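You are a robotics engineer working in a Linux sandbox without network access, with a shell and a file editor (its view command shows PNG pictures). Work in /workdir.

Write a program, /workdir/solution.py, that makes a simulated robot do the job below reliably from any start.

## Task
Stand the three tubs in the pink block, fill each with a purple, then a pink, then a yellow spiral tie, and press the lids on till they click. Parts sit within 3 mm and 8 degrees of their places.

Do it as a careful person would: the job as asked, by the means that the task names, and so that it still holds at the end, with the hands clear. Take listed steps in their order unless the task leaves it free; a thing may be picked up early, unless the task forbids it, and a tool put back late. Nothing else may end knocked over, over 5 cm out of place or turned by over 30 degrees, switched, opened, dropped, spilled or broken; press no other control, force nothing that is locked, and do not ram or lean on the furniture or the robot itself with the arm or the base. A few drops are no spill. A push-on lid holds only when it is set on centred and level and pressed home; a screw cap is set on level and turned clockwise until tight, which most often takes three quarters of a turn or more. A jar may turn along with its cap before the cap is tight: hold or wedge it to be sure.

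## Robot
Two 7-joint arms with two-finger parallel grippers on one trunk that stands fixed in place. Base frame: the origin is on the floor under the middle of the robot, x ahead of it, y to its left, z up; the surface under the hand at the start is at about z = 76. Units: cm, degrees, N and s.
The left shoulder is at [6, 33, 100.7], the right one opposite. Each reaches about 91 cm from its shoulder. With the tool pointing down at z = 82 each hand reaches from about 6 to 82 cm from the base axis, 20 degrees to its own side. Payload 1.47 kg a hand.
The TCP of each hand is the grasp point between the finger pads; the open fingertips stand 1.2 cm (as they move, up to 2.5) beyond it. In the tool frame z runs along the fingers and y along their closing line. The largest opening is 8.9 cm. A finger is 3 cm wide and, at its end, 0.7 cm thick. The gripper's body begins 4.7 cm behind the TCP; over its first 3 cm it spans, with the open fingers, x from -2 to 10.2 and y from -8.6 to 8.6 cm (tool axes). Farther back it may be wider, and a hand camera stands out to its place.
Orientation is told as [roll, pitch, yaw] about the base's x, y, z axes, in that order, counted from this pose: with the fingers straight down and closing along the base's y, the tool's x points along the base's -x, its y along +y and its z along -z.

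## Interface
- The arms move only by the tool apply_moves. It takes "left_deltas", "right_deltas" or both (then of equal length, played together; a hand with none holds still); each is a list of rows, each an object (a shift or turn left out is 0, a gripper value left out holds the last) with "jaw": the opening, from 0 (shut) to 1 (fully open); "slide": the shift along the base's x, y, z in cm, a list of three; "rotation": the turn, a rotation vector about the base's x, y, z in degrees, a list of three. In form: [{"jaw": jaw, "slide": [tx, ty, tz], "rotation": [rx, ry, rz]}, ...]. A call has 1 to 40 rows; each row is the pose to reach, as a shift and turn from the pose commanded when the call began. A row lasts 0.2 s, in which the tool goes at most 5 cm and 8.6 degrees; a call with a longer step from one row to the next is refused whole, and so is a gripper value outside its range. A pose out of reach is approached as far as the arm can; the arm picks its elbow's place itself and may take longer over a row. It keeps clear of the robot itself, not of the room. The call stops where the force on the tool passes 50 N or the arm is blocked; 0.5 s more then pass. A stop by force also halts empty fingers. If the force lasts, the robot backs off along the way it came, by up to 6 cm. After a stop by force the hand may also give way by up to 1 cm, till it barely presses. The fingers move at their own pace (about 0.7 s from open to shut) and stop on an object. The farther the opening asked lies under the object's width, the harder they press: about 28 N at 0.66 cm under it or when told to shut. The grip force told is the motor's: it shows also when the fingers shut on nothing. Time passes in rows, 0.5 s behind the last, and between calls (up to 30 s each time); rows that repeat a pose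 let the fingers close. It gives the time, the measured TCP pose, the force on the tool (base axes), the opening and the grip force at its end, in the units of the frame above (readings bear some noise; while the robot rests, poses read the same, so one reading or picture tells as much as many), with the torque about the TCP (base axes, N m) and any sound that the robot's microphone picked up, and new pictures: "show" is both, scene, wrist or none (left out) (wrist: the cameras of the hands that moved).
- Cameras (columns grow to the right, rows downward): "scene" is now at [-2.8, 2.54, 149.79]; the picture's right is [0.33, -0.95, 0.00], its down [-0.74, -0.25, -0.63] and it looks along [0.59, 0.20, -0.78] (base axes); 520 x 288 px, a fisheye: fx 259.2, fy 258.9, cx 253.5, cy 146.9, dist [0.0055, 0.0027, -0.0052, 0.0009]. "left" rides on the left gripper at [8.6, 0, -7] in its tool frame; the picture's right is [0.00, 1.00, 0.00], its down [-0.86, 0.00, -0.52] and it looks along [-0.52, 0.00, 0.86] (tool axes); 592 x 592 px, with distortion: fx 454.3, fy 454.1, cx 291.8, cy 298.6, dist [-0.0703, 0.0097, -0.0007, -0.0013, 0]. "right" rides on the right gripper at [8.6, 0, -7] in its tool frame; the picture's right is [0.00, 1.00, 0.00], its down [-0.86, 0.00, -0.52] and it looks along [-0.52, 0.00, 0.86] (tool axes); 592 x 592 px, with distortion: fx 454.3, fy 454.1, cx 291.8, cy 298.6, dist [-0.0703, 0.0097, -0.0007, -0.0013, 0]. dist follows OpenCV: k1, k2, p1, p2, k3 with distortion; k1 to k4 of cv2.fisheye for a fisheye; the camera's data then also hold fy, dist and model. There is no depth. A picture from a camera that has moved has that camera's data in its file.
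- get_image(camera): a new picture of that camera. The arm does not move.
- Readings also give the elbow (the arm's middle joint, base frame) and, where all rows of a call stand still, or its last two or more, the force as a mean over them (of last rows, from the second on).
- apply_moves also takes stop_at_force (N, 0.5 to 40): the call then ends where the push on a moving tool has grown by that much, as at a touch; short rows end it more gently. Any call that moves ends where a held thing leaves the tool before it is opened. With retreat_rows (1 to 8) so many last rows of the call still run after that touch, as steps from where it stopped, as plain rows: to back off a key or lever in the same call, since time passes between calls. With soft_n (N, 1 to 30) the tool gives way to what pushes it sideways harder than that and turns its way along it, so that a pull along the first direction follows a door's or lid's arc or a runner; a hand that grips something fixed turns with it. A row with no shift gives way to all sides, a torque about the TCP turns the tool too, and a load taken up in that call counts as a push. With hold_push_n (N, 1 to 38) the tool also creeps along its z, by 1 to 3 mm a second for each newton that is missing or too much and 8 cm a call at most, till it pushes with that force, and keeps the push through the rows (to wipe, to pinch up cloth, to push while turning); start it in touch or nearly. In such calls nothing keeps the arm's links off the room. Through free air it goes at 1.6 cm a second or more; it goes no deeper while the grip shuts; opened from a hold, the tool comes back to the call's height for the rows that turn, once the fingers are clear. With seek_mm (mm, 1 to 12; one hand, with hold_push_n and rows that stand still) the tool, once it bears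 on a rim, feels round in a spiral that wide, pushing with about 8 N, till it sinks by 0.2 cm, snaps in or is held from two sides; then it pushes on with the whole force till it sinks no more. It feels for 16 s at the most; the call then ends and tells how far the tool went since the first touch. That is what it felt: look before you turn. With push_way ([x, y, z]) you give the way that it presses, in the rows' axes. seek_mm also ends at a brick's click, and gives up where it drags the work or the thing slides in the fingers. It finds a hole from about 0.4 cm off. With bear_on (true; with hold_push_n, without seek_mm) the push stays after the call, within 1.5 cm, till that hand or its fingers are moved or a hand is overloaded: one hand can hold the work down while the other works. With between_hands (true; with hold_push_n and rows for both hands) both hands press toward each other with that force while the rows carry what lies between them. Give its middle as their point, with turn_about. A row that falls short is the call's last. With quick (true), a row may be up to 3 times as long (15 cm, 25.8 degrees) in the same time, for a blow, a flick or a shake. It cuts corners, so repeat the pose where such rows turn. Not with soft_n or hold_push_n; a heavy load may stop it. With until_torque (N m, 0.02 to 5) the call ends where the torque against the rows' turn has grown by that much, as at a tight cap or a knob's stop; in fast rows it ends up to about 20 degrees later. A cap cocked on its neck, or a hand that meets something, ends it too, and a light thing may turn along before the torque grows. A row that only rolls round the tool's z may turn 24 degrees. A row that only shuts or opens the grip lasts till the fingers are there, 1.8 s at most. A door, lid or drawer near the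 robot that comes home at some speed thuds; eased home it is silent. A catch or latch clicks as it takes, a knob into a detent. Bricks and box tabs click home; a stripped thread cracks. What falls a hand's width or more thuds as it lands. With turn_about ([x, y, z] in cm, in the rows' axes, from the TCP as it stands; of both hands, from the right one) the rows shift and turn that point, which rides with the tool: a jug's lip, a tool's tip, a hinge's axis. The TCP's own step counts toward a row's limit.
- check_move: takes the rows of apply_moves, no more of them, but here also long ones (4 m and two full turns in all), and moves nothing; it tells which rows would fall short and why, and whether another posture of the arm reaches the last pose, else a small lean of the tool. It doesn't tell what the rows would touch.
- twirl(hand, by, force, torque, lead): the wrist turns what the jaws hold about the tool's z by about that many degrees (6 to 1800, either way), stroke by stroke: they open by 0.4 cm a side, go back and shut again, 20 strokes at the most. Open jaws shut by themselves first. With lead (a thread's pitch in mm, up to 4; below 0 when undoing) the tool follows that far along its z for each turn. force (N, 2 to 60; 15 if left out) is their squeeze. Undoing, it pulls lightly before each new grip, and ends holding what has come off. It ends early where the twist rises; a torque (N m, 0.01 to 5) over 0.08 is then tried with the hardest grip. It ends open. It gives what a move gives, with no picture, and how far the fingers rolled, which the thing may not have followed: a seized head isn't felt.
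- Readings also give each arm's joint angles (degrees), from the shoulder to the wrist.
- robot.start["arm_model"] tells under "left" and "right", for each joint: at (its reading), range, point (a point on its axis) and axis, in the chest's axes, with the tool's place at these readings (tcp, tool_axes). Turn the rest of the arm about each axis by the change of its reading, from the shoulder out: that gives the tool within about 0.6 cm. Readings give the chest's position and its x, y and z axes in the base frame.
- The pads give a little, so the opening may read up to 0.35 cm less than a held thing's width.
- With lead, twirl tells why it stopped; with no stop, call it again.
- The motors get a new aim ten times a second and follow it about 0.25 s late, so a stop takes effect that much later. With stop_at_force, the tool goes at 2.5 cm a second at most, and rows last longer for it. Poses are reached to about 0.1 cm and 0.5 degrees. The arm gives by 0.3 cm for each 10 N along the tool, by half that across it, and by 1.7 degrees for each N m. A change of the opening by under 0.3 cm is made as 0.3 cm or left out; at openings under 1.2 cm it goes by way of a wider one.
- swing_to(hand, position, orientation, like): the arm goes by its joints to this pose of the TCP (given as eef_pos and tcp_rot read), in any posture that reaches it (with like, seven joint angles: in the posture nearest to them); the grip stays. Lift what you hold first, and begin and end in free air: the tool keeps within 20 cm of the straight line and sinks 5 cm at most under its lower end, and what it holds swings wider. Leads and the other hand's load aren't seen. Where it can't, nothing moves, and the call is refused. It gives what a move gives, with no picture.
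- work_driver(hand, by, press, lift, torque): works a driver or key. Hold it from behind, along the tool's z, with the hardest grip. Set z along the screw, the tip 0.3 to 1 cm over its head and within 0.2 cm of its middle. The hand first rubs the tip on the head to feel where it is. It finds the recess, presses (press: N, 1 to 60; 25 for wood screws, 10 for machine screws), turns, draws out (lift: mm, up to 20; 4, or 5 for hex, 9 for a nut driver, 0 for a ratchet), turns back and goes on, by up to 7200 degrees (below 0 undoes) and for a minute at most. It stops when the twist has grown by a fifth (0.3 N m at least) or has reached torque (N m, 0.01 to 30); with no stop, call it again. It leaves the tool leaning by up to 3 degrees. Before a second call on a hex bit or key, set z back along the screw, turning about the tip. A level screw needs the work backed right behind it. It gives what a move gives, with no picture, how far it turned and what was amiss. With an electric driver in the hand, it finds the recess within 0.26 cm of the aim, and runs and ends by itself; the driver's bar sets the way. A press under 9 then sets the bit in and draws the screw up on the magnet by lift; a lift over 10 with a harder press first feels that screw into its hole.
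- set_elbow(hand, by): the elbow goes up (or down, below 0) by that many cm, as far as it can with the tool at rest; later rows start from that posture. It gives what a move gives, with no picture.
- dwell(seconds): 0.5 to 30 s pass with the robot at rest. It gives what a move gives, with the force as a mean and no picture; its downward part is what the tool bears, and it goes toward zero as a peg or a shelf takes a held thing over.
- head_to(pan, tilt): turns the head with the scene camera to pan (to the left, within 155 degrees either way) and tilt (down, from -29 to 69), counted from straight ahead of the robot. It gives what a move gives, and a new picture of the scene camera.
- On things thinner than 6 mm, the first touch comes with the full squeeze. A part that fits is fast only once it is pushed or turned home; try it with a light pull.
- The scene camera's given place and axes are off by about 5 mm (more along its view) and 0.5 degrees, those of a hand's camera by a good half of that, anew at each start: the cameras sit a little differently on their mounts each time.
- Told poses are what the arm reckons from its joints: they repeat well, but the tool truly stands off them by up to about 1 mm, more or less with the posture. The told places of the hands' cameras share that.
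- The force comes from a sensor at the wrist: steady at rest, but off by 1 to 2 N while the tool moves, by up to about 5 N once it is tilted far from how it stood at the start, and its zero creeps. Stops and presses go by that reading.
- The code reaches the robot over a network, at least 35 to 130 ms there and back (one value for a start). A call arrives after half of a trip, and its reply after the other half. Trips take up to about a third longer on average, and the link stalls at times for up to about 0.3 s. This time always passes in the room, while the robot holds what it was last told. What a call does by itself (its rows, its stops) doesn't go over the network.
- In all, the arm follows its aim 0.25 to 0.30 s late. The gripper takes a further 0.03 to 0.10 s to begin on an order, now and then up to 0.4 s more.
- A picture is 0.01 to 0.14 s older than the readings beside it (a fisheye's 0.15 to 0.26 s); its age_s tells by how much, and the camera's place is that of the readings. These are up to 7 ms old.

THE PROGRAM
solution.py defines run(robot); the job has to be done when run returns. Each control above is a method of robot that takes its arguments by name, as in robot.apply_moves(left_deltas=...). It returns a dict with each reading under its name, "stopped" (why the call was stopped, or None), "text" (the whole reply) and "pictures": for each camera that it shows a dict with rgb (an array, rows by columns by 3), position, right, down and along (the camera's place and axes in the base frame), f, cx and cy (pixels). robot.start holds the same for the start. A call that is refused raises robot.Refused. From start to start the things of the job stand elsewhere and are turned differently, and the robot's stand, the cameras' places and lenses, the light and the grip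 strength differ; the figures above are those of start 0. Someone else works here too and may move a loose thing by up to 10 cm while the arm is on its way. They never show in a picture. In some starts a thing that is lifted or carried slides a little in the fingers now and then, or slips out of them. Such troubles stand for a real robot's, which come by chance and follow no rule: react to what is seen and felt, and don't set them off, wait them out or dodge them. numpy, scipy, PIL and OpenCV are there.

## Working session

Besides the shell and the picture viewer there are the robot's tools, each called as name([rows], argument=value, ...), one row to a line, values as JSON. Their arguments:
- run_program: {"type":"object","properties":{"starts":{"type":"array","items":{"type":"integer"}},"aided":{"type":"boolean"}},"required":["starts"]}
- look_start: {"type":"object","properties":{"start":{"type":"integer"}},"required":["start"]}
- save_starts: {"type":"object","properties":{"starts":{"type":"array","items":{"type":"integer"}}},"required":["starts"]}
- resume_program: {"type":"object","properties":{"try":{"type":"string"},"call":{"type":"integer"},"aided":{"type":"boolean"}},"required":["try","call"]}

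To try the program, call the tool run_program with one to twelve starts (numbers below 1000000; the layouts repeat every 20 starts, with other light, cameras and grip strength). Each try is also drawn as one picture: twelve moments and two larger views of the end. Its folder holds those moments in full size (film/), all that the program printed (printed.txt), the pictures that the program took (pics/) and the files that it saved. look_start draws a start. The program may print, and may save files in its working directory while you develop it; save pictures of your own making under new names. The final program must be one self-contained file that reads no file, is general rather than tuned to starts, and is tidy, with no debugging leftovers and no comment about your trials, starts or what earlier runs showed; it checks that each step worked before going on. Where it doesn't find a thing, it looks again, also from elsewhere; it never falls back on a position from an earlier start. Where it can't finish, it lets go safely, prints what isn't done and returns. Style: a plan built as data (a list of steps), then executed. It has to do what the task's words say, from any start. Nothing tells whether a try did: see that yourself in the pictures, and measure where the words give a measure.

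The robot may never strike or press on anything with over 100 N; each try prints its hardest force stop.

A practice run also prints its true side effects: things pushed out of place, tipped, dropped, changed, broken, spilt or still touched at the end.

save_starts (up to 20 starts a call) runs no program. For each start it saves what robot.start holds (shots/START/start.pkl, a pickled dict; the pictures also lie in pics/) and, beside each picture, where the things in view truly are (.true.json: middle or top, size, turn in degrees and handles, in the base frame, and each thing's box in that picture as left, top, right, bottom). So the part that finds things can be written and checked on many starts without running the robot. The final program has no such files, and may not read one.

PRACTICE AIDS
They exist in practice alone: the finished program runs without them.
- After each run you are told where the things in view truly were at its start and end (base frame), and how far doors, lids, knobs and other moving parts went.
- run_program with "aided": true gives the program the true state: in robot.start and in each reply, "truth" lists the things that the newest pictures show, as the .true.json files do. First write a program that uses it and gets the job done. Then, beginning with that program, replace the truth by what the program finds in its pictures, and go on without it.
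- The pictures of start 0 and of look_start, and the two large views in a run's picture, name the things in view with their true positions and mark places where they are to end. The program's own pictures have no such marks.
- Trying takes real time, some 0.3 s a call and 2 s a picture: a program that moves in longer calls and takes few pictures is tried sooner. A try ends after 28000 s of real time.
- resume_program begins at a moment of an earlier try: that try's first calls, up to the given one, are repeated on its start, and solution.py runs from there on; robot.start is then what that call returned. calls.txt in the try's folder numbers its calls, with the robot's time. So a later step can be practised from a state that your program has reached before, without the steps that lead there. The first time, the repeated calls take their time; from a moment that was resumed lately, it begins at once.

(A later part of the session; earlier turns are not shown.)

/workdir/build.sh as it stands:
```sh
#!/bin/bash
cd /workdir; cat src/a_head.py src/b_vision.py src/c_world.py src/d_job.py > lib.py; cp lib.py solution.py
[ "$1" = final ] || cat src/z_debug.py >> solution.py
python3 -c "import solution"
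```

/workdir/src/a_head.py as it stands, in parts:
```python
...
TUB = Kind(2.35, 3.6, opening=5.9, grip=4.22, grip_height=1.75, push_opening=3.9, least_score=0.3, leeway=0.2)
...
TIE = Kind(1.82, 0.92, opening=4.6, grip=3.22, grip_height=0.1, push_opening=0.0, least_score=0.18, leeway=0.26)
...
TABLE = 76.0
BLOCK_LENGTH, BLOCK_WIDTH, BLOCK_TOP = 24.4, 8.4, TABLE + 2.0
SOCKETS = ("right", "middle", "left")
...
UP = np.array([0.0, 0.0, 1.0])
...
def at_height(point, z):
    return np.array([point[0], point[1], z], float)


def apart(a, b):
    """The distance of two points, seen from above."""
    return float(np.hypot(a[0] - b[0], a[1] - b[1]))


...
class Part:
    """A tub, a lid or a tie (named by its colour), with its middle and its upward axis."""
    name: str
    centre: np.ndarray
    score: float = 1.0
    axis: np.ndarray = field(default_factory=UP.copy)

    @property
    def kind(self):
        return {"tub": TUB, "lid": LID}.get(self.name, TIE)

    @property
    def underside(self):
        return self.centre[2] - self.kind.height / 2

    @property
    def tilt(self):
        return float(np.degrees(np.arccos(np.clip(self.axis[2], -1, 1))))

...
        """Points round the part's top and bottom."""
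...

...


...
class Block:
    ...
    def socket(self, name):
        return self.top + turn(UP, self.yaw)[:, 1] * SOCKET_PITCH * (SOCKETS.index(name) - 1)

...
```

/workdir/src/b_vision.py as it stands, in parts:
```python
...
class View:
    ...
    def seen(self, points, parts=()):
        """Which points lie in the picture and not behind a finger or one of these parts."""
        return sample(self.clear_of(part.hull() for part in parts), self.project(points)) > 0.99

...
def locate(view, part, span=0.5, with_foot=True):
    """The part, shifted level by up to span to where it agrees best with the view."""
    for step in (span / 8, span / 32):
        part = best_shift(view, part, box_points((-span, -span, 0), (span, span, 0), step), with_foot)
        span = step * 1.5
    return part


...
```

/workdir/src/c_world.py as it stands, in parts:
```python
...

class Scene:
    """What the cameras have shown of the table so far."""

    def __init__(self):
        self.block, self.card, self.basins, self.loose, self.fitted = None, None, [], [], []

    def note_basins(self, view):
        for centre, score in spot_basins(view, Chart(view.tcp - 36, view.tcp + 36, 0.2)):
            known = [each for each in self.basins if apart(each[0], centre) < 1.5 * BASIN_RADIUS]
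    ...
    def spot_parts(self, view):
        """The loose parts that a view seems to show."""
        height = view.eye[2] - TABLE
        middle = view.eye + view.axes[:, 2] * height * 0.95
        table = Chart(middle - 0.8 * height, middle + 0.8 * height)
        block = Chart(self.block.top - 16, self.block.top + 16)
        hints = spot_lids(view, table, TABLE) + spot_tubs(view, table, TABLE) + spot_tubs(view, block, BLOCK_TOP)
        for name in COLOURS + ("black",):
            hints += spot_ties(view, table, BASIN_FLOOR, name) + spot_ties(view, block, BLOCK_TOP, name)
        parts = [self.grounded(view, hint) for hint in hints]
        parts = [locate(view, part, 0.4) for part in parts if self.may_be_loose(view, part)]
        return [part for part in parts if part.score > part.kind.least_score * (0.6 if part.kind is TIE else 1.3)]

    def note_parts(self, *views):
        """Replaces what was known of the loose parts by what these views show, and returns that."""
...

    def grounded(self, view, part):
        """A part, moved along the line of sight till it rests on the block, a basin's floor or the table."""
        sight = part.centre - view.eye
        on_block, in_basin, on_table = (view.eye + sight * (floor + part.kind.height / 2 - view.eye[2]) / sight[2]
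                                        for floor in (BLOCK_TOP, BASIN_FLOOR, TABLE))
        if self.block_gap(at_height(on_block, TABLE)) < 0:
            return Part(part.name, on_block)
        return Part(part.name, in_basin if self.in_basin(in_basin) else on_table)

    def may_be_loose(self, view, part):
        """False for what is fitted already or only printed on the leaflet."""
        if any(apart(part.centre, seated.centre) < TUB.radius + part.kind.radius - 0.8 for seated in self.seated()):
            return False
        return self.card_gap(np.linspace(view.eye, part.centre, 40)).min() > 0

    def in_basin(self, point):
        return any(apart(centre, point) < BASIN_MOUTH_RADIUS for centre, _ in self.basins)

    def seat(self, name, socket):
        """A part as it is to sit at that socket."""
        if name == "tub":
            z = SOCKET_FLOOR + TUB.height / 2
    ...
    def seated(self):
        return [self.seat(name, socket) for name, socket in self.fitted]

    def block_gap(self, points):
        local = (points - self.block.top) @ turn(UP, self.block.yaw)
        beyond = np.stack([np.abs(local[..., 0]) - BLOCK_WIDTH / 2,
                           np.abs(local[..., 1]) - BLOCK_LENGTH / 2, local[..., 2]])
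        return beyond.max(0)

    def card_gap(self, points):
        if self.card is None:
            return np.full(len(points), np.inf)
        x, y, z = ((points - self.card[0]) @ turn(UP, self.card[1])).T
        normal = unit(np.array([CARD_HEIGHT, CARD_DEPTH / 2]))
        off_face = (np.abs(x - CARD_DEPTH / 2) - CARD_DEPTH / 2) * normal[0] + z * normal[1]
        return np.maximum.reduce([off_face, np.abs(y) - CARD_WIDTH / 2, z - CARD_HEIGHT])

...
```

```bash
        x, y, z = ((points - self.card[0]) @ turn(UP, self.card[1])).T
        normal = unit(np.array([CARD_HEIGHT, CARD_DEPTH / 2]))
        off_face = (np.abs(x - CARD_DEPTH / 2) - CARD_DEPTH / 2) * normal[0] + z * normal[1]
        return np.maximum.reduce([off_face, np.abs(y) - CARD_WIDTH / 2, z - CARD_HEIGHT])

    def clearance(self, points, apart_from=None):
        """The least distance of these points from anything that stands on the table."""
        z = points[:, 2]
        gaps = [self.block_gap(points) + 1.0 * (z > BLOCK_TOP + 0.3), self.card_gap(points) - 0.5]
        for centre, _ in self.basins:
            radius = np.hypot(*(points[:, :2] - centre).T)
            inner = np.interp(z, [BASIN_FLOOR, BASIN_FLOOR + 1, BASIN_TOP],
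                              [BASIN_FLOOR_RADIUS, BASIN_FLOOR_RADIUS + 0.6, BASIN_MOUTH_RADIUS])
            gaps.append(np.maximum.reduce([inner - radius, radius - BASIN_RADIUS - 0.3, z - BASIN_TOP]))
        for part in self.loose + self.seated():
            if apart_from is None or apart(part.centre, apart_from) > 1:
                radius = np.hypot(*(points - part.centre)[:, :2].T)
                gaps.append(np.maximum(radius - part.kind.radius, z - part.hull()[:, 2].max()))
        return float(min(gap.min() for gap in gaps))


# ------------------------------------------------------------------------------------- the arms

class Trouble(Exception):
    """A step did not go as meant; it may be tried again."""


def tool_axes(pose):
    return Rotation.from_euler("xyz", pose[3:], degrees=True).as_matrix() * [-1, 1, -1]


def shifted(pose, by):
    return pose + np.r_[by, 0, 0, 0]


def lifted(pose, by):
    return shifted(pose, by * UP)


def raised_to(pose, z):
    return lifted(pose, max(0.0, z - pose[2]))


def hand_points(opening):
    """Points that fill the hand, in the tool frame."""
    fingers = np.concatenate([box_points(low, high, 1.1) for low, high in FINGER_BOXES])
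    return np.concatenate(on_fingers(fingers, opening) + [box_points(*box, 3.0) for box in BODY_BOXES])


class Arm:
    """One arm with its camera. Poses are (x, y, z, roll, pitch, yaw); the yaw is not wrapped."""

    def __init__(self, robot, side):
        self.robot, self.side, self.reply = robot, side, robot.start
        self.sign = 1 if side == "left" else -1
        self.shoulder = np.add(robot.start["arm_model"][side]["point"][0], robot.start["chest position"])
        self.mount, self.balance = np.zeros(6), np.ones(3)
        self.aim = np.r_[self.reading("eef_pos"), self.reading("tcp_rot")].astype(float)
        self.load = None  # the held part, in the tool frame
        self.sounds = ""

    def reading(self, name):
        return self.reply[f"{self.side}_{name}"]

    def pose(self):
        pose = np.r_[self.reading("eef_pos"), self.reading("tcp_rot")].astype(float)
        pose[5] = self.aim[5] + (pose[5] - self.aim[5] + 180) % 360 - 180
        return pose

    def yaws(self, point):
        """The yaws that the wrist allows over a point: the camera cannot face the shoulder."""
        return bearing(point - self.shoulder) + np.arange(14, 216, 4) * self.sign

    def row(self, pose):
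        rotation = Rotation.from_matrix(tool_axes(pose) @ tool_axes(self.aim).T)
        return {"slide": (pose - self.aim)[:3].tolist(), "rotation": rotation.as_rotvec(degrees=True).tolist()}

    def steps(self, path, pace, swing=8.0):
        """The poses along a path from the present aim, at most pace and swing apart."""
        poses = [self.aim]
        for goal in path:
            change = goal - poses[-1]
            count = int(np.ceil(max(np.linalg.norm(change[:3]) / pace, np.abs(change[3:]).sum() / swing)))
            poses.extend(np.linspace(poses[-1], goal, count + 1)[1:])
        return poses[1:] or poses

    def can_follow(self, path):
        rows = [self.row(pose) for pose in self.steps(path, 25, 60)]
        return "fall short" not in self.robot.check_move(**{f"{self.side}_deltas": rows})["text"]

    def move(self, path, pace=4.0, opening=None, pause=0, touch=None):
        """Follows a path. With touch, it ends at that force, and the result tells whether it did."""
        poses = self.steps(path, pace)
        poses += poses[-1:] * pause
        jaw = {} if opening is None else {"jaw": min(1.0, opening / FULL_OPENING)}
        options = {"stop_at_force": touch} if touch else {}
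        for first in range(0, len(poses), 40):
            leg = poses[first:first + 40]
            options[f"{self.side}_deltas"] = [dict(self.row(pose), **jaw) for pose in leg]
            self.reply = self.robot.apply_moves(**options)
            self.sounds += str(self.reply.get("heard", ""))
            stopped = self.reply["stopped"]
            self.aim = leg[len(leg) // 2] if stopped else leg[-1]
            error = np.abs(self.pose() - self.aim)
            astray = not touch and (error[:3].max() > 0.6 or error[3:].max() > 3)
            if stopped or astray:
                self.aim = self.pose()
            let_go = "held thing left" in (stopped or "")
            if self.load and (let_go or self.reading("opening") < self.load.kind.grip + 0.12):
                self.load = None
                raise Trouble("it slipped out of the fingers")
            if let_go:
                return self.move(poses[-1:], pace, opening, pause, touch)
            if stopped and touch:
                return True
            if stopped or astray:
                raise Trouble(stopped or f"the {self.side} hand fell short")
        return False

    def straighten(self):
        """Puts the elbow back over the line from shoulder to hand if it has wandered off."""
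        joints = self.reading("joint angles")
        if max(abs(joints[2]), abs(joints[4])) < 22:
            return
        self.move([raised_to(self.aim, TABLE + 16)])
        out = bearing(self.aim[:3] - self.shoulder)
        like = [-self.sign * out, 10, 0, joints[3], 0, 170 - joints[3], self.sign * (self.aim[5] - out) - 180]
        with suppress(self.robot.Refused):
            self.reply = self.robot.swing_to(hand=self.side, position=self.aim[:3].tolist(),
                                             orientation=self.aim[3:].tolist(), like=list(map(float, like)))

    def set_fingers(self, opening):
        self.move([], opening=opening, pause=1)

    def picture(self):
        return self.robot.get_image(camera=self.side)["pictures"][self.side], self.reading("opening")

    def look(self):
        return View(*self.picture(), self.mount, self.balance)

    def held(self, view):
        """The load as the view shows it, in the base frame."""
        return locate_held(view, Part(self.load.name, view.from_tool(self.load.centre), axis=-view.tool[:, 2]))

    def release(self):
        opening = max(self.load.kind.opening - 0.2, self.reading("opening") + 0.6)
        self.load = None
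        self.set_fingers(opening)


E
cat > src/d_job.py <<'E'
# -------------------------------------------------------------------------------------- the job

class Job:
    def __init__(self, robot):
        self.scene = Scene()
        self.arms = [Arm(robot, "right"), Arm(robot, "left")]
        self.arm = self.arms[0]  # the one at work
        self.lookout_shifts = cycle(LOOKOUT_SHIFTS)
        self.failed_grips = []

    # Getting about.

    def room(self, poses, points, apart_from=None):
        cloud = np.concatenate([points @ tool_axes(pose).T + pose[:3] for pose in poses])
        return self.scene.clearance(cloud, apart_from)

    def route(self, arm, goal):
        """The lowest plain way to a pose that keeps the hand clear; loads go round the block."""
        if self.scene.block is None:
            return [raised_to(arm.aim, goal[2]), goal]
        points = hand_points(arm.reading("opening") if arm.load else FULL_OPENING)
        points = np.concatenate([points, arm.load.hull()]) if arm.load else points
        forward, routes = turn(UP, self.scene.block.yaw)[:, 0], []

        def over_block(path):
            track = [at_height(pose, TABLE) for pose in arm.steps(path, 2, 360)]
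            return bool(arm.load) and self.scene.block_gap(np.array(track)).min() < 2

        for z in np.arange(min(arm.aim[2], goal[2]), TABLE + 38, 1.5):
            ends = [raised_to(arm.aim, z), raised_to(goal, z)]
            ahead = [max(0.0, (pose[:3] - self.scene.block.top) @ forward + APPROACH) for pose in ends]
            detour = [ends[0], *(shifted(pose, -by * forward) for pose, by in zip(ends, ahead)), ends[1]]
            for path in [detour] if over_block(ends) else [ends, detour]:
                poses = [pose for pose in arm.steps(path, 3, 15) if pose[2] > z - 0.01]
                routes.append((self.room(poses, points), path + [goal]))
                if routes[-1][0] > 1.5:
                    return routes[-1][1]
        return max(routes, key=lambda route: route[0])[1]

    def rest(self, arm):
        pose = np.array(RESTS[arm.side], float)
        if np.abs(arm.aim - pose).max() > 5:
            arm.move(self.route(arm, pose), pace=4.8)

    def use(self, arm):
        """Makes this the arm at work; the other one goes out of the way."""
        for other in self.arms:
            if other is not arm:
                self.rest(other)
        self.arm = arm
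        arm.straighten()

    def travel(self, goal, opening=None):
        arm = self.arm
        arm.move(self.route(arm, goal), pace=3.5 if arm.load else 4.8, opening=opening, pause=1)

    # Finding things.

    def survey(self):
        """Looks over the whole table with both hands."""
        shift, views = np.array(next(self.lookout_shifts), float), []
        for arm in self.arms:
            self.use(arm)
            pictures = []
            for pose in LOOKOUTS[arm.side]:
                self.travel(pose + shift * [1, arm.sign, 1, 1, 1, arm.sign], FULL_OPENING)
                pictures.append(arm.picture())
            if not arm.mount.any():
                raw = [View(*picture, arm.mount, arm.balance) for picture in pictures]
                arm.mount, arm.balance = calibrate(raw), white_balance(raw)
            views += [View(*picture, arm.mount, arm.balance) for picture in pictures]
        self.scene.card = spot_card(views) or self.scene.card
        for view in views:
            self.scene.note_basins(view)
        if not self.scene.note_block(*views):
            raise Trouble("the pink block is not in sight")
        self.scene.note_parts(*views)

    def choose(self, name):
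        """Of the clearest parts of that name, one that lies on the block or else the rightmost."""
        def known():
            return [part for part in self.scene.loose if part.name == name
                    and any(apart(part.centre, arm.shoulder) < REACH + 8 for arm in self.arms)]

        wanted = len(SOCKETS) - sum(each == name for each, _ in self.scene.fitted)
        if len(known()) < wanted:
            self.survey()
        parts = sorted(known(), key=lambda each: -each.score)[:wanted]
        if not parts:
            raise Trouble("none is in sight")
        return min(parts, key=lambda part: (part.underside < BLOCK_TOP - 0.5, part.centre[1]))

    def find_again(self, view, part):
        self.scene.note_basins(view)
        self.scene.loose.remove(part)
        for each in self.scene.note_parts(view):
            if each.name == part.name and apart(each.centre, part.centre) < 1.2:
                return each
        raise Trouble("it is no longer where it was seen")

    # Picking up and laying down.

    def grip_poses(self, part, offsets=(0.0,)):
        """The poses in which the hand can hold a part where it is, roomiest first."""
        kind, options = part.kind, []
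        points = hand_points(kind.opening)
        middle = at_height(part.centre, part.underside + kind.grip_height + tip_reach(2 * kind.radius))
        for yaw, offset in product(self.arm.yaws(middle), offsets):
            pose = np.r_[middle + offset * turn(UP, yaw)[:, 0], 0, 0, yaw]
            failures = sum(apart(pose, each) < 1.5 and abs(yaw - each[5]) < 12 for each in self.failed_grips)
            merit = min(self.room([pose], points, middle), 1.2) - 0.002 * abs(yaw - self.scene.block.yaw)
            options.append((merit + min(merit, 0.2) - 1.2 * abs(offset) - 0.5 * failures, pose))
        return [pose for _, pose in sorted(options, key=lambda option: -option[0])]

    def reachable_grip(self, arm, part):
        self.use(arm)
        for pose in self.grip_poses(part, (0.0, -0.5, 0.5))[:40:2]:
            if arm.can_follow(self.route(arm, lifted(pose, HOVER)) + [pose]):
                return pose
        return None

    def pick(self, part, pose):
        """Closes in on a part by sight, grips it and lifts it a little."""
        arm, kind = self.arm, part.kind
        offset = pose[:3] - part.centre
        self.travel(lifted(pose, HOVER), kind.opening)
        for above in (2.8, 0.0):
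            view = arm.look()
            part = self.find_again(view, part)
            pose[:2] = (arm.pose()[:3] + part.centre + offset - view.tcp)[:2]
            if arm.move([raised_to(pose, arm.aim[2]), lifted(pose, above)], pace=0.5, pause=1, touch=4):
                if arm.aim[2] > pose[2] + 0.3:
                    self.failed_grips.append(pose)
                    raise Trouble("the fingers met something")
                arm.move([lifted(arm.aim, 0.15)])
        arm.set_fingers(kind.grip)
        if abs(arm.reading("opening") - 2 * kind.radius) > 0.26:
            arm.set_fingers(kind.opening)
            self.failed_grips.append(pose)
            raise Trouble("the grip missed")
        self.scene.loose.remove(part)
        offset[2] = arm.pose()[2] - part.centre[2]
        arm.load = Part(part.name, -offset @ tool_axes(pose))
        arm.move([lifted(arm.aim, 1.5)], pace=0.75)

    def holding_pose(self, target):
        """The pose that puts the load in the target's place."""
        pose = self.grip_poses(target)[0]
        pose[:3] = target.centre - tool_axes(pose) @ self.arm.load.centre
        return pose

    def free_spot(self):
        """An empty place on the table before the block that both hands reach."""
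        block = self.scene.block

        def merit(spot):
            overreach = max(0, *(apart(spot, arm.shoulder) - REACH + 4 for arm in self.arms))
            room = self.scene.clearance(at_height(spot, TABLE)[None])
            return min(room, 7) - 0.03 * apart(spot, block.top) - overreach - 20 * self.scene.in_basin(spot)

        return max(block.top + box_points((-24, -18, 0), (-8, 14, 0), 1.5), key=merit)

    def set_down(self):
        """Lays the load on the table."""
        arm = self.arm
        part = Part(arm.load.name, at_height(self.free_spot(), TABLE + arm.load.kind.height / 2))
        pose = self.holding_pose(part)
        self.travel(lifted(pose, 2))
        arm.move([lifted(pose, -0.1)], pace=0.25, touch=3)
        arm.move([lifted(arm.aim, 0.1)])
        arm.release()
        self.scene.loose.append(part)
        arm.move([lifted(pose, 5)], pace=1.5)
        return part

    def fetch(self, part, socket, may_relay=True):
        """Picks a part up with a hand that reaches the socket; the other one may first bring it nearer."""
        goal = self.scene.block.socket(socket)

        def stretch(arm):
            return max(apart(part.centre, arm.shoulder), apart(goal, arm.shoulder))

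        carriers = [arm for arm in sorted(self.arms, key=stretch) if stretch(arm) < REACH]
        helper = min(self.arms, key=lambda arm: apart(part.centre, arm.shoulder))
        for arm in carriers + [helper] * may_relay:
            pose = self.reachable_grip(arm, part)
            if pose is not None:
                self.pick(part, pose)
                if apart(goal, arm.shoulder) > REACH:
                    self.fetch(self.set_down(), socket, may_relay=False)
                return
        raise Trouble("it is out of reach")

    # Work at the block.

    def line_up(self, socket, underside):
        """Brings the load over a socket by sight, with its underside at that height."""
        arm, kind = self.arm, self.arm.load.kind
        target = self.scene.seat(arm.load.name, socket)
        if kind is TIE:
            target.centre[2] = underside + kind.height / 2
        pose = self.holding_pose(target)
        over = raised_to(lifted(pose, underside - target.underside + 1.0), RIM_TOP + 3.4)
        self.travel(shifted(over, -APPROACH * turn(UP, self.scene.block.yaw)[:, 0]))
        arm.move([over], pace=2.7, pause=1)
        for tolerance in (0.05, 0.07, 0.1, 0.13, 0.17, 0.2):
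            view = arm.look()
            held = arm.held(view)
            if held.score < kind.least_score or held.tilt > 5:
                raise Trouble("it sits askew in the fingers")
            if not self.scene.note_block(view, held=held):
                raise Trouble("the block is no longer where it was seen")
            error = self.scene.block.socket(socket) + (underside + kind.height / 2 - BLOCK_TOP) * UP - held.centre
            if np.hypot(*error[:2]) < tolerance and abs(error[2]) < tolerance + 0.1:
                return
            arm.move([shifted(arm.aim, error * [1, 1, 0]), shifted(arm.aim, error)], pace=0.5, pause=1, touch=5)
        raise Trouble("it could not be lined up")

    def deliver(self, socket):
        """Guides a tub or lid onto its seat and lets go; a tie is let go at the tub's mouth."""
        arm, kind = self.arm, self.arm.load.kind
        mouth = BLOCK_TOP if kind is TUB else RIM_TOP
        self.line_up(socket, mouth + 0.2)
        if kind is not TIE:
            start, depth = arm.aim, mouth + 0.2 - self.scene.seat(arm.load.name, socket).underside
            for nudge in [np.zeros(3), *0.13 * spokes(4), *0.25 * spokes(6)]:
                above = shifted(start, nudge)
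                arm.move([raised_to(arm.aim, start[2]), above, lifted(above, -depth - 0.4)], pace=0.2, touch=3.5)
                if arm.pose()[2] < start[2] - 0.6:
                    break
            else:
                raise Trouble("it caught on the edge")
        arm.release()

    def inspect(self, name, socket):
        """The part as it is seen at its seat from above; None if it is not there."""
        arm = self.arm
        above = np.r_[at_height(self.scene.block.socket(socket), RIM_TOP + 7), arm.aim[3:]]
        arm.move([raised_to(arm.aim, above[2]), above], pace=1.5, pause=1)
        view = arm.look()
        self.scene.note_block(view)
        part = locate(view, self.scene.seat(name, socket), with_foot=False)
        return part if part.score > part.kind.least_score else None

    def push(self, part, force, toward=None):
        """Presses on a part with the fingertips and, given a place, drags it there."""
        arm, kind = self.arm, part.kind
        top = np.r_[part.centre + (kind.height / 2 + tip_reach(kind.push_opening)) * UP, arm.aim[3:]]
        arm.move([raised_to(top, RIM_TOP + 4.5)], pace=0.8, opening=kind.push_opening, pause=2)
        arm.move([lifted(top, -0.4 - 0.07 * force)], pace=0.2, touch=force)
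        if toward is not None:
            arm.move([lifted(arm.aim, -0.15), shifted(arm.aim, at_height(toward - part.centre, -0.15))], pace=0.1)
        arm.move([raised_to(arm.aim, RIM_TOP + 4.5)], pace=1.0)
        arm.set_fingers(kind.opening)

    # The steps of the plan.

    def put_in(self, name, socket):
        """Brings a part to its seat, unless an earlier attempt has left it there, and sees that it sits well."""
        near = apart(self.arm.aim, self.scene.block.socket(socket)) < SOCKET_PITCH / 2
        part = self.inspect(name, socket) if near else None
        if part is None:
            self.fetch(self.choose(name), socket)
            self.arm.sounds = ""
            self.deliver(socket)
            part = self.inspect(name, socket)
        seat = self.scene.seat(name, socket)
        if part is None or apart(part.centre, seat.centre) > seat.kind.leeway:
            if part and seat.kind is TIE:
                self.push(part, 3, toward=seat.centre)
            else:
                self.push(seat, 4)
            part = self.inspect(name, socket)
        if part is None or apart(part.centre, self.scene.block.socket(socket)) > seat.kind.leeway + 0.05:
            raise Trouble("it does not sit in its place")
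        self.scene.fitted.append((name, socket))

    def press_home(self, name, socket):
        for force in LID_PRESSES:
            if self.inspect(name, socket) is None:
                raise Trouble("the lid is not on its tub")
            self.push(self.scene.seat(name, socket), force)
            if "snap" in self.arm.sounds:
                return
        raise Trouble("it did not click")

    def recover(self):
        """Lifts the hand clear, takes a fresh look and lays down what it still holds."""
        arm = self.arm
        arm.move([raised_to(arm.aim, TABLE + 12)], pace=1.5)
        arm.move([raised_to(arm.aim, TABLE + 20)], opening=None if arm.load else FULL_OPENING, pause=1)
        view = arm.look()
        self.scene.note_basins(view)
        if self.scene.note_block(view) or self.scene.block:
            if arm.load:
                self.set_down()
            else:
                self.scene.note_parts(view)

    def withdraw(self):
        if self.arm.load:
            self.set_down()
        for arm in self.arms:
            self.rest(arm)


@dataclass(frozen=True)
class Step:
    label: str
    action: object
    arguments: tuple = ()
    needs: tuple = ()  # the labels of the steps that have to be done first


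def build_plan():
    plan = [Step("look over the table", Job.survey)]
    last = dict.fromkeys(SOCKETS, plan[0].label)
    stages = [[("stand a tub in the {} socket", Job.put_in, "tub")]]
    stages += [[(f"put a {colour} tie in the {{}} tub", Job.put_in, colour)] for colour in COLOURS]
    stages += [[("set a lid on the {} tub", Job.put_in, "lid"), ("press the {} lid home", Job.press_home, "lid")]]
    for stage, socket in product(stages, SOCKETS):
        for label, action, name in stage:
            plan.append(Step(label.format(socket), action, (name, socket), (last[socket],)))
            last[socket] = plan[-1].label
    return plan + [Step("take the hands clear", Job.withdraw)]


def attempt(job, step, mishaps):
    """Tries a step, with a recovery after each mishap, and tells whether it was done."""
    for _ in range(ATTEMPTS):
        try:
            step.action(job, *step.arguments)
            return True
        except mishaps as mishap:
            print(f"{step.label}: {mishap}")
            with suppress(*mishaps):
                job.recover()
    return False


def run(robot):
    job, plan, done = Job(robot), build_plan(), set()
    for step in plan:
        if done.issuperset(step.needs) and attempt(job, step, (Trouble, robot.Refused)):
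            done.add(step.label)
    undone = [step.label for step in plan if step.label not in done]
    print("Not done: " + "; ".join(undone) if undone else "All three tubs are filled and closed.")
E
python3 - <<'E'
p='/workdir/src/a_head.py'; s=open(p).read()
s=s.replace('from dataclasses import dataclass, field\n','from contextlib import suppress\nfrom dataclasses import dataclass, field\nfrom itertools import cycle, product\n')
s=s.replace('''REACH = 69.0
''','''
REACH = 69.0              # how far from its shoulder a hand works with ease, seen from above
HOVER = 8.0               # a part gets its first close look from this far above the grip
APPROACH = 8.0            # a load comes to a socket from this far before it
LID_PRESSES = (30, 38)    # the forces with which a lid is pressed till it clicks
ATTEMPTS = 6
''')
s=s.replace('''    def hull(self):
        """Points round the part's top and bottom."""
        ring = self.centre + self.kind.radius * spokes(16, self.axis)
        return np.concatenate([ring + end * self.kind.height / 2 * self.axis for end in (-1, 1)])
''','''    def hull(self, margin=0.0):
        """Points round the part's top and bottom."""
        ring = self.centre + (self.kind.radius + margin) * spokes(16, self.axis)
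        return np.concatenate([ring + end * self.kind.height / 2 * self.axis for end in (-1, 1)])

    def clashes(self, other):
        """Whether two sightings are too close to be of two parts; ties of two colours may overlap."""
        overlap = 2.6 if self.kind is other.kind and self.name != other.name else 0.8
        return apart(self.centre, other.centre) < self.kind.radius + other.kind.radius - overlap
''')
open(p,'w').write(s)
p='/workdir/src/z_debug.py'; s=open(p).read()
s=s.replace("_TN[p.kind]","_TN.get(p.name, _TN['tie'])").replace("'fetch pick set_down line_up back_off survey search right_up press tamp'","'put_in press_home pick set_down line_up recover survey push right_up'").replace("'choose find_again inspect line_up'","'choose find_again inspect'")
s=s.replace("_trace(Scene, 'note_block');","_trace(Scene, 'note_block'); _trace(Scene, 'note_parts');")
s=s.replace("fitted=list(_S['job'].scene.fitted))","fitted=list(_S['job'].scene.fitted), card=_S['job'].scene.card, basins=_S['job'].scene.basins, block=_S['job'].scene.block and vars(_S['job'].scene.block))")
s=s.replace("""    return f" err{p.centre - t['centre']} ttilt {t['tilt']}\"""","""    return f" err{p.centre - t['centre']} ttilt {t['tilt']}" if apart(p.centre, t['centre']) < 3 else ' ?'""")
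open(p,'w').write(s)
E
sed -i "s/TN\[L.kind\]/TN.get(L.name,TN['tie'])/; s/{'tub':2.26,'lid':1.83,'tie':2.08}\[L.kind\]/{'tub':2.26,'lid':1.78}.get(L.name,2.06)/" dev/slides.py dev/rel.py
sed -i "s/    d=pickle.load(open(f,'rb')); return/    d=pickle.load(open(f,'rb')); d['fitted']=[(n,SOCKETS[2-k] if isinstance(k,int) else k) for n,k in d['fitted']]; return/" dev/rv.py
sed -i "s/min(range(3),/min(SOCKETS,/; s/for k in range(3)/for k in SOCKETS/; s/and k>0/and k!='left'/; s/,k-1)/,SOCKETS[SOCKETS.index(k)+1])/g" dev/*.py
./build.sh
cat > dev/parts.py <<'E'
import sys; sys.path.insert(0,'/workdir/dev')
from insp import *
from multiprocessing import Pool
import time
def run1(r):
    F=sorted(glob.glob(r+'/v*.pkl')); out=[]
    V=[ld('',f) for f in F[:6]]; later={}
    for side in ('left','right'):
        raw=[View(d['pic'],d['opening'],np.zeros(6),np.ones(3)) for v,d in V if d['side']==side]; later[side]=calibrate(raw),white_balance(raw)
    views=[View(d['pic'],d['opening'],*later[d['side']]) for v,d in V]
    sc=Scene(); sc.card=spot_card(views)
    for v in views: sc.note_basins(v)
    sc.note_block(*views)
    def judge(tag,found,T,must):
        for p in found:
            c=[t for t in T if t['name']==TN.get(p.name,TN['tie']) and np.linalg.norm(t['centre']-p.centre)<0.9]
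            out.append((tag,'tp' if c else 'FP',p.name,round(p.score,2),p.centre))
        for t in must:
            if not any(np.linalg.norm(t['centre']-p.centre)<0.9 for p in found): out.append((tag,'MISS',t['name'],0,t['centre']))
    T=list({tuple(t['centre']):t for v,d in V for t in d['truth'] if t['name'] in TN.values()}.values())
    judge(r[14:]+' survey',sc.note_parts(*views),T,T)
    for f in F[6::int(sys.argv[2])]:
        v,d=ld('',f)
        if d['load']: continue
        sc.fitted=d['fitted']
        if min(apart(sc.block.socket(k),v.tcp) for k in SOCKETS)<2:
            k=min(SOCKETS,key=lambda k:apart(sc.block.socket(k),v.tcp)); sc.fitted=sc.fitted+[('tub',k)]
        T=[t for t in d['truth'] if t['name'] in TN.values()]
        judge(f[14:],sc.note_parts(v),T,[t for t in T if apart(t['centre'],v.tcp)<1.5 and sc.block_gap(np.array(t['centre']))>2.5])
    return out
if __name__=='__main__':
    R=sum(Pool(2).map(run1,sorted(glob.glob(f'/workdir/runs/{sys.argv[1]}*'))),[])
    for n in ORDER+('black',):
        print(n,*[np.percentile([x[3] for x in R if x[1]=='tp' and x[2]==n and ('survey' in x[0])==sv] or [0],[0,5,50]) for sv in (True,False)])
    for x in [x for x in R if x[1]!='tp'][:40]: print(*x)
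E
time python3 dev/parts.py 01 2
```

```text
tub [0.48 0.56 0.65] [0.46 0.51 0.67]
purple [0.18 0.19 0.25] [0.19 0.22 0.32]
pink [0.2  0.22 0.27] [0.13 0.19 0.35]
yellow [0.24 0.27 0.3 ] [0.13 0.19 0.42]
lid [0.78 0.81 0.88] [0.77 0.78 0.89]
black [0.15 0.15 0.2 ] [0.2  0.21 0.35]
010_start1 survey FP tub 0.59 [52.5  11.52 79.8 ]
010_start1 survey FP tub 0.58 [52.05 21.71 79.8 ]
010_start1 survey FP tub 0.5 [54.37  7.66 79.8 ]
010_start1 survey FP pink 0.15 [52.78  2.68 78.46]
010_start1 survey FP black 0.12 [40.74 48.56 76.88]
010_start1/v0055.pkl FP tub 0.44 [31.54 26.75 77.8 ]
010_start2 survey FP tub 0.61 [51.03  5.29 79.8 ]
010_start2 survey FP tub 0.56 [51.67 15.2  79.8 ]
010_start2 survey FP tub 0.49 [54.51 22.4  79.8 ]
010_start2 survey FP pink 0.15 [53.37 26.77 78.46]
010_start2/v0017.pkl FP tub 0.44 [32.42  6.53 77.8 ]
010_start2/v0035.pkl FP pink 0.16 [56.4  21.69 78.46]
010_start2/v0100.pkl FP black 0.42 [40.9  50.74 76.88]
010_start2/v0160.pkl FP black 0.12 [40.98 50.94 76.88]
010_start2/v0212.pkl FP black 0.39 [40.87 50.75 76.88]
010_start2/v0235.pkl FP black 0.12 [40.97 50.81 76.88]
010_start4 survey FP tub 0.61 [51.48 12.16 79.8 ]
010_start4 survey FP tub 0.6 [51.63 19.23 79.8 ]
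010_start4 survey FP tub 0.5 [53.54 26.53 79.8 ]
010_start4 survey FP black 0.25 [41.1  50.86 76.88]
010_start4/v0017.pkl FP tub 0.55 [54.68 11.88 79.8 ]
010_start4/v0017.pkl FP pink 0.12 [51.17  9.98 76.46]
010_start4/v0022.pkl FP tub 0.54 [52.68 12.07 77.8 ]
010_start4/v0022.pkl FP tub 0.53 [52.83 19.32 77.8 ]
010_start4/v0027.pkl FP tub 0.42 [24.84 13.12 77.8 ]
010_start4/v0041.pkl FP tub 0.44 [52.94 19.52 77.8 ]
010_start4/v0060.pkl FP tub 0.56 [53.12 27.21 77.8 ]
010_start4/v0060.pkl FP tub 0.46 [26.12 15.36 77.8 ]
010_start4/v0065.pkl FP tub 0.4 [36.58 25.17 77.8 ]
010_start4/v0065.pkl FP tub 0.4 [52.82 27.13 77.8 ]
010_start4/v0117.pkl FP black 0.42 [41.14 50.97 76.88]
010_start7 survey FP tub 0.61 [54.95 14.94 79.8 ]
010_start7 survey FP tub 0.59 [53.68 24.79 79.8 ]
010_start7 survey FP tub 0.53 [56.99 10.94 79.8 ]
010_start7 survey FP black 0.26 [43.29 53.04 76.88]
010_start7 survey FP black 0.18 [20.85 62.09 76.46]
010_start7 survey FP pink 0.15 [56.    6.19 78.46]
010_start7 survey FP black 0.14 [24.51 56.71 76.46]
010_start7 survey FP pink 0.13 [59.77  6.54 78.46]
010_start7 survey FP black 0.11 [ 23.09 -24.08  76.46]
real	1m24.692s
user	2m39.158s
sys	0m7.691s
```

```bash
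cd /workdir && python3 - <<'E'
p='/workdir/src/c_world.py'; s=open(p).read()
s=s.replace('''        parts = [locate(view, part, 0.4) for part in parts if self.may_be_loose(view, part)]
        return [part for part in parts if part.score > part.kind.least_score * (0.6 if part.kind is TIE else 1.3)]
''','''        parts = [locate(view, part, 0.4) for part in parts if self.may_be_loose(view, part)]
        return [part for part in parts
                if part.score > part.kind.least_score * (0.7 if part.kind is TIE and self.in_basin(part.centre) else 1.2)]
''')
a=s.index('    def may_be_loose'); b=s.index('    def in_basin')
s=s[:a]+'''    def may_be_loose(self, view, part):
        """False for what is half hidden, fitted already, an empty socket or only printed on the leaflet."""
        radius = part.kind.radius
        sight = part.centre + part.kind.height / 2 * UP - view.eye
        behind = view.eye + sight * (BLOCK_TOP - view.eye[2]) / sight[2]
        return (view.seen(part.hull()).mean() > 0.8
                and all(apart(part.centre, seated.centre) > TUB.radius + radius - 0.8 for seated in self.seated())
                and all(apart(behind, self.block.socket(socket)) > 1.3 for socket in SOCKETS)
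                and (part.underside > BLOCK_TOP - 0.1 or self.block_gap(at_height(part.centre, TABLE)) > radius - 0.6)
                and self.card_gap(np.linspace(view.eye, part.centre, 40)).min() > 0)

'''+s[b:]
open(p,'w').write(s)
E
./build.sh; sed -i "s/if x\[1\]!='tp'\]\[:40\]/if x[1]!='tp' and x[2]!='black'][:40]/" dev/parts.py; time python3 dev/parts.py 01 1
```

```text
tub [0.45 0.53 0.65] [0.45 0.54 0.68]
purple [0.17 0.19 0.25] [0.14 0.3  0.34]
pink [0.2  0.22 0.27] [0.29 0.3  0.37]
yellow [0.24 0.27 0.3 ] [0.13 0.37 0.43]
lid [0.78 0.81 0.88] [0.77 0.79 0.89]
black [0.15 0.15 0.2 ] [0.22 0.26 0.4 ]
010_start4/v0017.pkl FP tub 0.39 [25.87 14.53 77.8 ]
010_start4/v0027.pkl FP tub 0.42 [24.84 13.12 77.8 ]
010_start7/v0035.pkl FP tub 0.41 [45.4   6.18 77.8 ]
011_start11/v0019.pkl FP tub 0.46 [33.67  1.25 77.8 ]
011_start13 survey FP tub 0.37 [43.71 53.85 78.22]
011_start13 survey MISS spiral hair tie 0 [45.3, 54.5, 76.9]
011_start13/v0230.pkl FP tub 0.37 [28.62  7.53 77.8 ]
011_start3/v0269.pkl FP tub 0.41 [26.65 13.73 77.8 ]
011_start8/v0034.pkl FP tub 0.37 [26.57 27.16 77.8 ]
011_start9/v0055.pkl FP tub 0.42 [29.53 18.27 77.8 ]
011_start9/v0073.pkl FP tub 0.39 [30.17 16.51 77.8 ]
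real	1m58.161s
user	3m43.088s
sys	0m8.956s
```

```bash
cd /workdir && python3 - <<'E'
p='/workdir/src/c_world.py'; s=open(p).read()
a=s.index('        return [part for part in parts\n                if part.score >'); b=s.index('    def grounded')
s=s[:a]+'''        return [part for part in parts if part.certainty > self.doubt(part)]

    def doubt(self, part):
        """How certain a sighting has to be: ties belong in the basins, and the other parts do not."""
        if self.in_basin(part.centre):
            return 0.7 if part.kind is TIE else 1.6
        return 1.2

    def note_parts(self, *views):
        """Replaces what was known of the loose parts by what these views show, and returns that."""
        def outdated(old):
            return any(old.name == new.name and old.clashes(new) for new in found) or any(
                apart(old.centre, view.eye) < 0.8 * (view.eye[2] - TABLE) and view.seen(old.hull(0.8)).all()
                for view in views)

        found = clearest([part for view in views for part in self.spot_parts(view)])
        self.loose = clearest(found + [old for old in self.loose if not outdated(old)])
        return [part for part in found if part in self.loose]

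'''+s[b:]
s=s.replace('''class Scene:''','''def clearest(sightings):
    """The sightings that clash with no more certain one."""
    parts = []
    for part in sorted(sightings, key=lambda each: -each.certainty):
        if not any(part.clashes(other) for other in parts):
            parts.append(part)
    return parts


class Scene:''')
open(p,'w').write(s)
p='/workdir/src/a_head.py'; s=open(p).read()
s=s.replace('''    @property
    def underside''','''    @property
    def certainty(self):
        return self.score / self.kind.least_score

    @property
    def underside''')
open(p,'w').write(s)
p='/workdir/src/d_job.py'; s=open(p).read()
s=s.replace("held.score < kind.least_score","held.certainty < 1").replace("part if part.score > part.kind.least_score else None","part if part.certainty > 1 else None")
open(p,'w').write(s)
E
./build.sh; python3 dev/parts.py 011_start1 1 | tail -n +7
```

```text
(no output)
```

run_program(starts=[2,12,14], aided=true)

```text
start 2: the program ran to its end; ended at 435 s after 308 calls; force stops 0; side effects: none; picture: runs/012_start2/film.png
truly, at the start (base frame, cm): counter display block middle [55.1, 15.0, 77.0], turned -98.0 degrees; tie tub middle [41.9, 27.2, 77.8], turned 104.0 degrees; spiral hair tie middle [46.7, 41.3, 76.9], turned 80.0 degrees; spiral hair tie middle [53.3, -8.4, 76.9], turned 113.0 degrees; tie tub middle [43.1, 18.9, 77.8], turned -70.0 degrees; spiral hair tie middle [44.1, -14.4, 76.9], turned 136.0 degrees; spiral hair tie middle [55.1, -15.0, 76.9], turned 170.0 degrees; tie tub middle [43.1, 7.0, 77.8], turned 121.0 degrees; spiral hair tie middle [51.2, 46.4, 76.9], turned 160.0 degrees; spiral hair tie middle [49.4, -18.7, 76.9], turned -167.0 degrees; spiral hair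 tie middle [46.5, -8.1, 76.9], turned -150.0 degrees; tub lid middle [32.5, 24.8, 76.6], turned -134.0 degrees; tub lid middle [32.7, 15.2, 76.6], turned 82.0 degrees; tub lid middle [31.4, 6.2, 76.6], turned -67.0 degrees; second spiral tie basin middle [49.7, -12.9, 79.0], turned -84.0 degrees; first spiral tie basin middle [45.4, 46.9, 79.0], turned -100.0 degrees
truly, at the end (base frame, cm): counter display block middle [55.2, 15.0, 77.0], turned -98.0 degrees; tie tub middle [56.3, 22.6, 78.4], turned 97.0 degrees; tie tub middle [55.2, 14.9, 78.4], turned -49.0 degrees; spiral hair tie middle [56.2, 22.7, 77.5], turned -8.0 degrees; tub lid middle [56.3, 22.6, 80.0], turned -100.0 degrees; tub lid middle [55.2, 14.9, 80.0], turned 120.0 degrees; tub lid middle [54.1, 7.2, 80.0], turned -37.0 degrees; spiral hair tie middle [41.0, 50.7, 76.9], turned 80.0 degrees; first spiral tie basin middle [45.4, 46.9, 79.0], turned -100.0 degrees
All three tubs are filled and closed.

start 12: the program ran to its end; ended at 458 s after 320 calls; force stops 0; side effects: none; picture: runs/012_start12/film.png
truly, at the start (base frame, cm): counter display block middle [58.2, 14.4, 77.0], turned -80.0 degrees; tie tub middle [44.1, 17.4, 77.8], turned -13.0 degrees; spiral hair tie middle [47.3, 40.3, 76.9], turned 87.0 degrees; spiral hair tie middle [45.9, -10.4, 76.9], turned 107.0 degrees; spiral hair tie middle [47.0, 51.3, 76.9], turned 121.0 degrees; tie tub middle [63.4, -3.5, 77.8], turned -174.0 degrees; spiral hair tie middle [36.1, -15.4, 76.9], turned 130.0 degrees; spiral hair tie middle [40.8, 42.2, 76.9], turned 144.0 degrees; spiral hair tie middle [47.0, -17.1, 76.9], turned 164.0 degrees; tie tub middle [44.7, 9.9, 77.8], turned -173.0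 degrees; spiral hair tie middle [51.2, 45.9, 76.9], turned 167.0 degrees; spiral hair tie middle [40.9, -20.2, 76.9], turned -173.0 degrees; spiral hair tie middle [39.2, -9.3, 76.9], turned -156.0 degrees; tub lid middle [35.7, 27.0, 76.6], turned -62.0 degrees; tub lid middle [30.8, 15.5, 76.6], turned 111.0 degrees; tub lid middle [33.5, 2.4, 76.6], turned 81.0 degrees
truly, at the end (base frame, cm): counter display block middle [58.3, 14.3, 77.0], turned -80.0 degrees; tie tub middle [58.3, 14.4, 78.4], turned -174.0 degrees; tub lid middle [56.9, 21.9, 80.0], turned -23.0 degrees; tub lid middle [58.3, 14.4, 80.1], turned 150.0 degrees; tub lid middle [59.7, 6.5, 80.0], turned 139.0 degrees; spiral hair tie middle [40.6, 49.1, 76.9], turned 87.0 degrees; first spiral tie basin middle [45.4, 45.8, 79.0], turned -93.0 degrees
press the left lid home: it did not click
All three tubs are filled and closed.

start 14: the program ran to its end; ended at 523 s after 335 calls; force stops 0; side effects: none; picture: runs/012_start14/film.png
truly, at the start (base frame, cm): counter display block middle [63.7, 15.7, 77.0], turned -91.0 degrees; tie tub middle [47.6, 24.2, 77.8], turned -63.0 degrees; spiral hair tie middle [61.1, 42.5, 76.9], turned 89.0 degrees; spiral hair tie middle [58.8, -13.3, 76.9], turned 109.0 degrees; tie tub middle [47.9, 16.6, 77.8], turned 73.0 degrees; spiral hair tie middle [49.2, -18.7, 76.9], turned 132.0 degrees; spiral hair tie middle [54.4, 44.2, 76.9], turned 146.0 degrees; spiral hair tie middle [60.2, -20.0, 76.9], turned 166.0 degrees; tie tub middle [52.8, 6.3, 77.8], turned -119.0 degrees; spiral hair tie middle [64.7, 48.2, 76.9], turned 169.0 degrees; spiral hair tie middle [54.2, -23.4, 76.9], turned -171.0 degrees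; spiral hair tie middle [52.1, -12.5, 76.9], turned -154.0 degrees; tub lid middle [39.3, 35.8, 76.6], turned 158.0 degrees; tub lid middle [35.4, 18.2, 76.6], turned 101.0 degrees; tub lid middle [35.6, 0.6, 76.6], turned 90.0 degrees; second spiral tie basin middle [54.9, -17.6, 79.0], turned -88.0 degrees
truly, at the end (base frame, cm): counter display block middle [63.9, 15.6, 77.0], turned -91.0 degrees; tie tub middle [64.1, 23.3, 78.4], turned -44.0 degrees; tie tub middle [63.9, 15.5, 78.4], turned 66.0 degrees; tub lid middle [64.1, 23.3, 80.0], turned 176.0 degrees; tub lid middle [63.9, 15.5, 80.0], turned 139.0 degrees; tub lid middle [63.8, 7.8, 80.0], turned 118.0 degrees; first spiral tie basin middle [58.9, 47.9, 79.0], turned -91.0 degrees
All three tubs are filled and closed.
```

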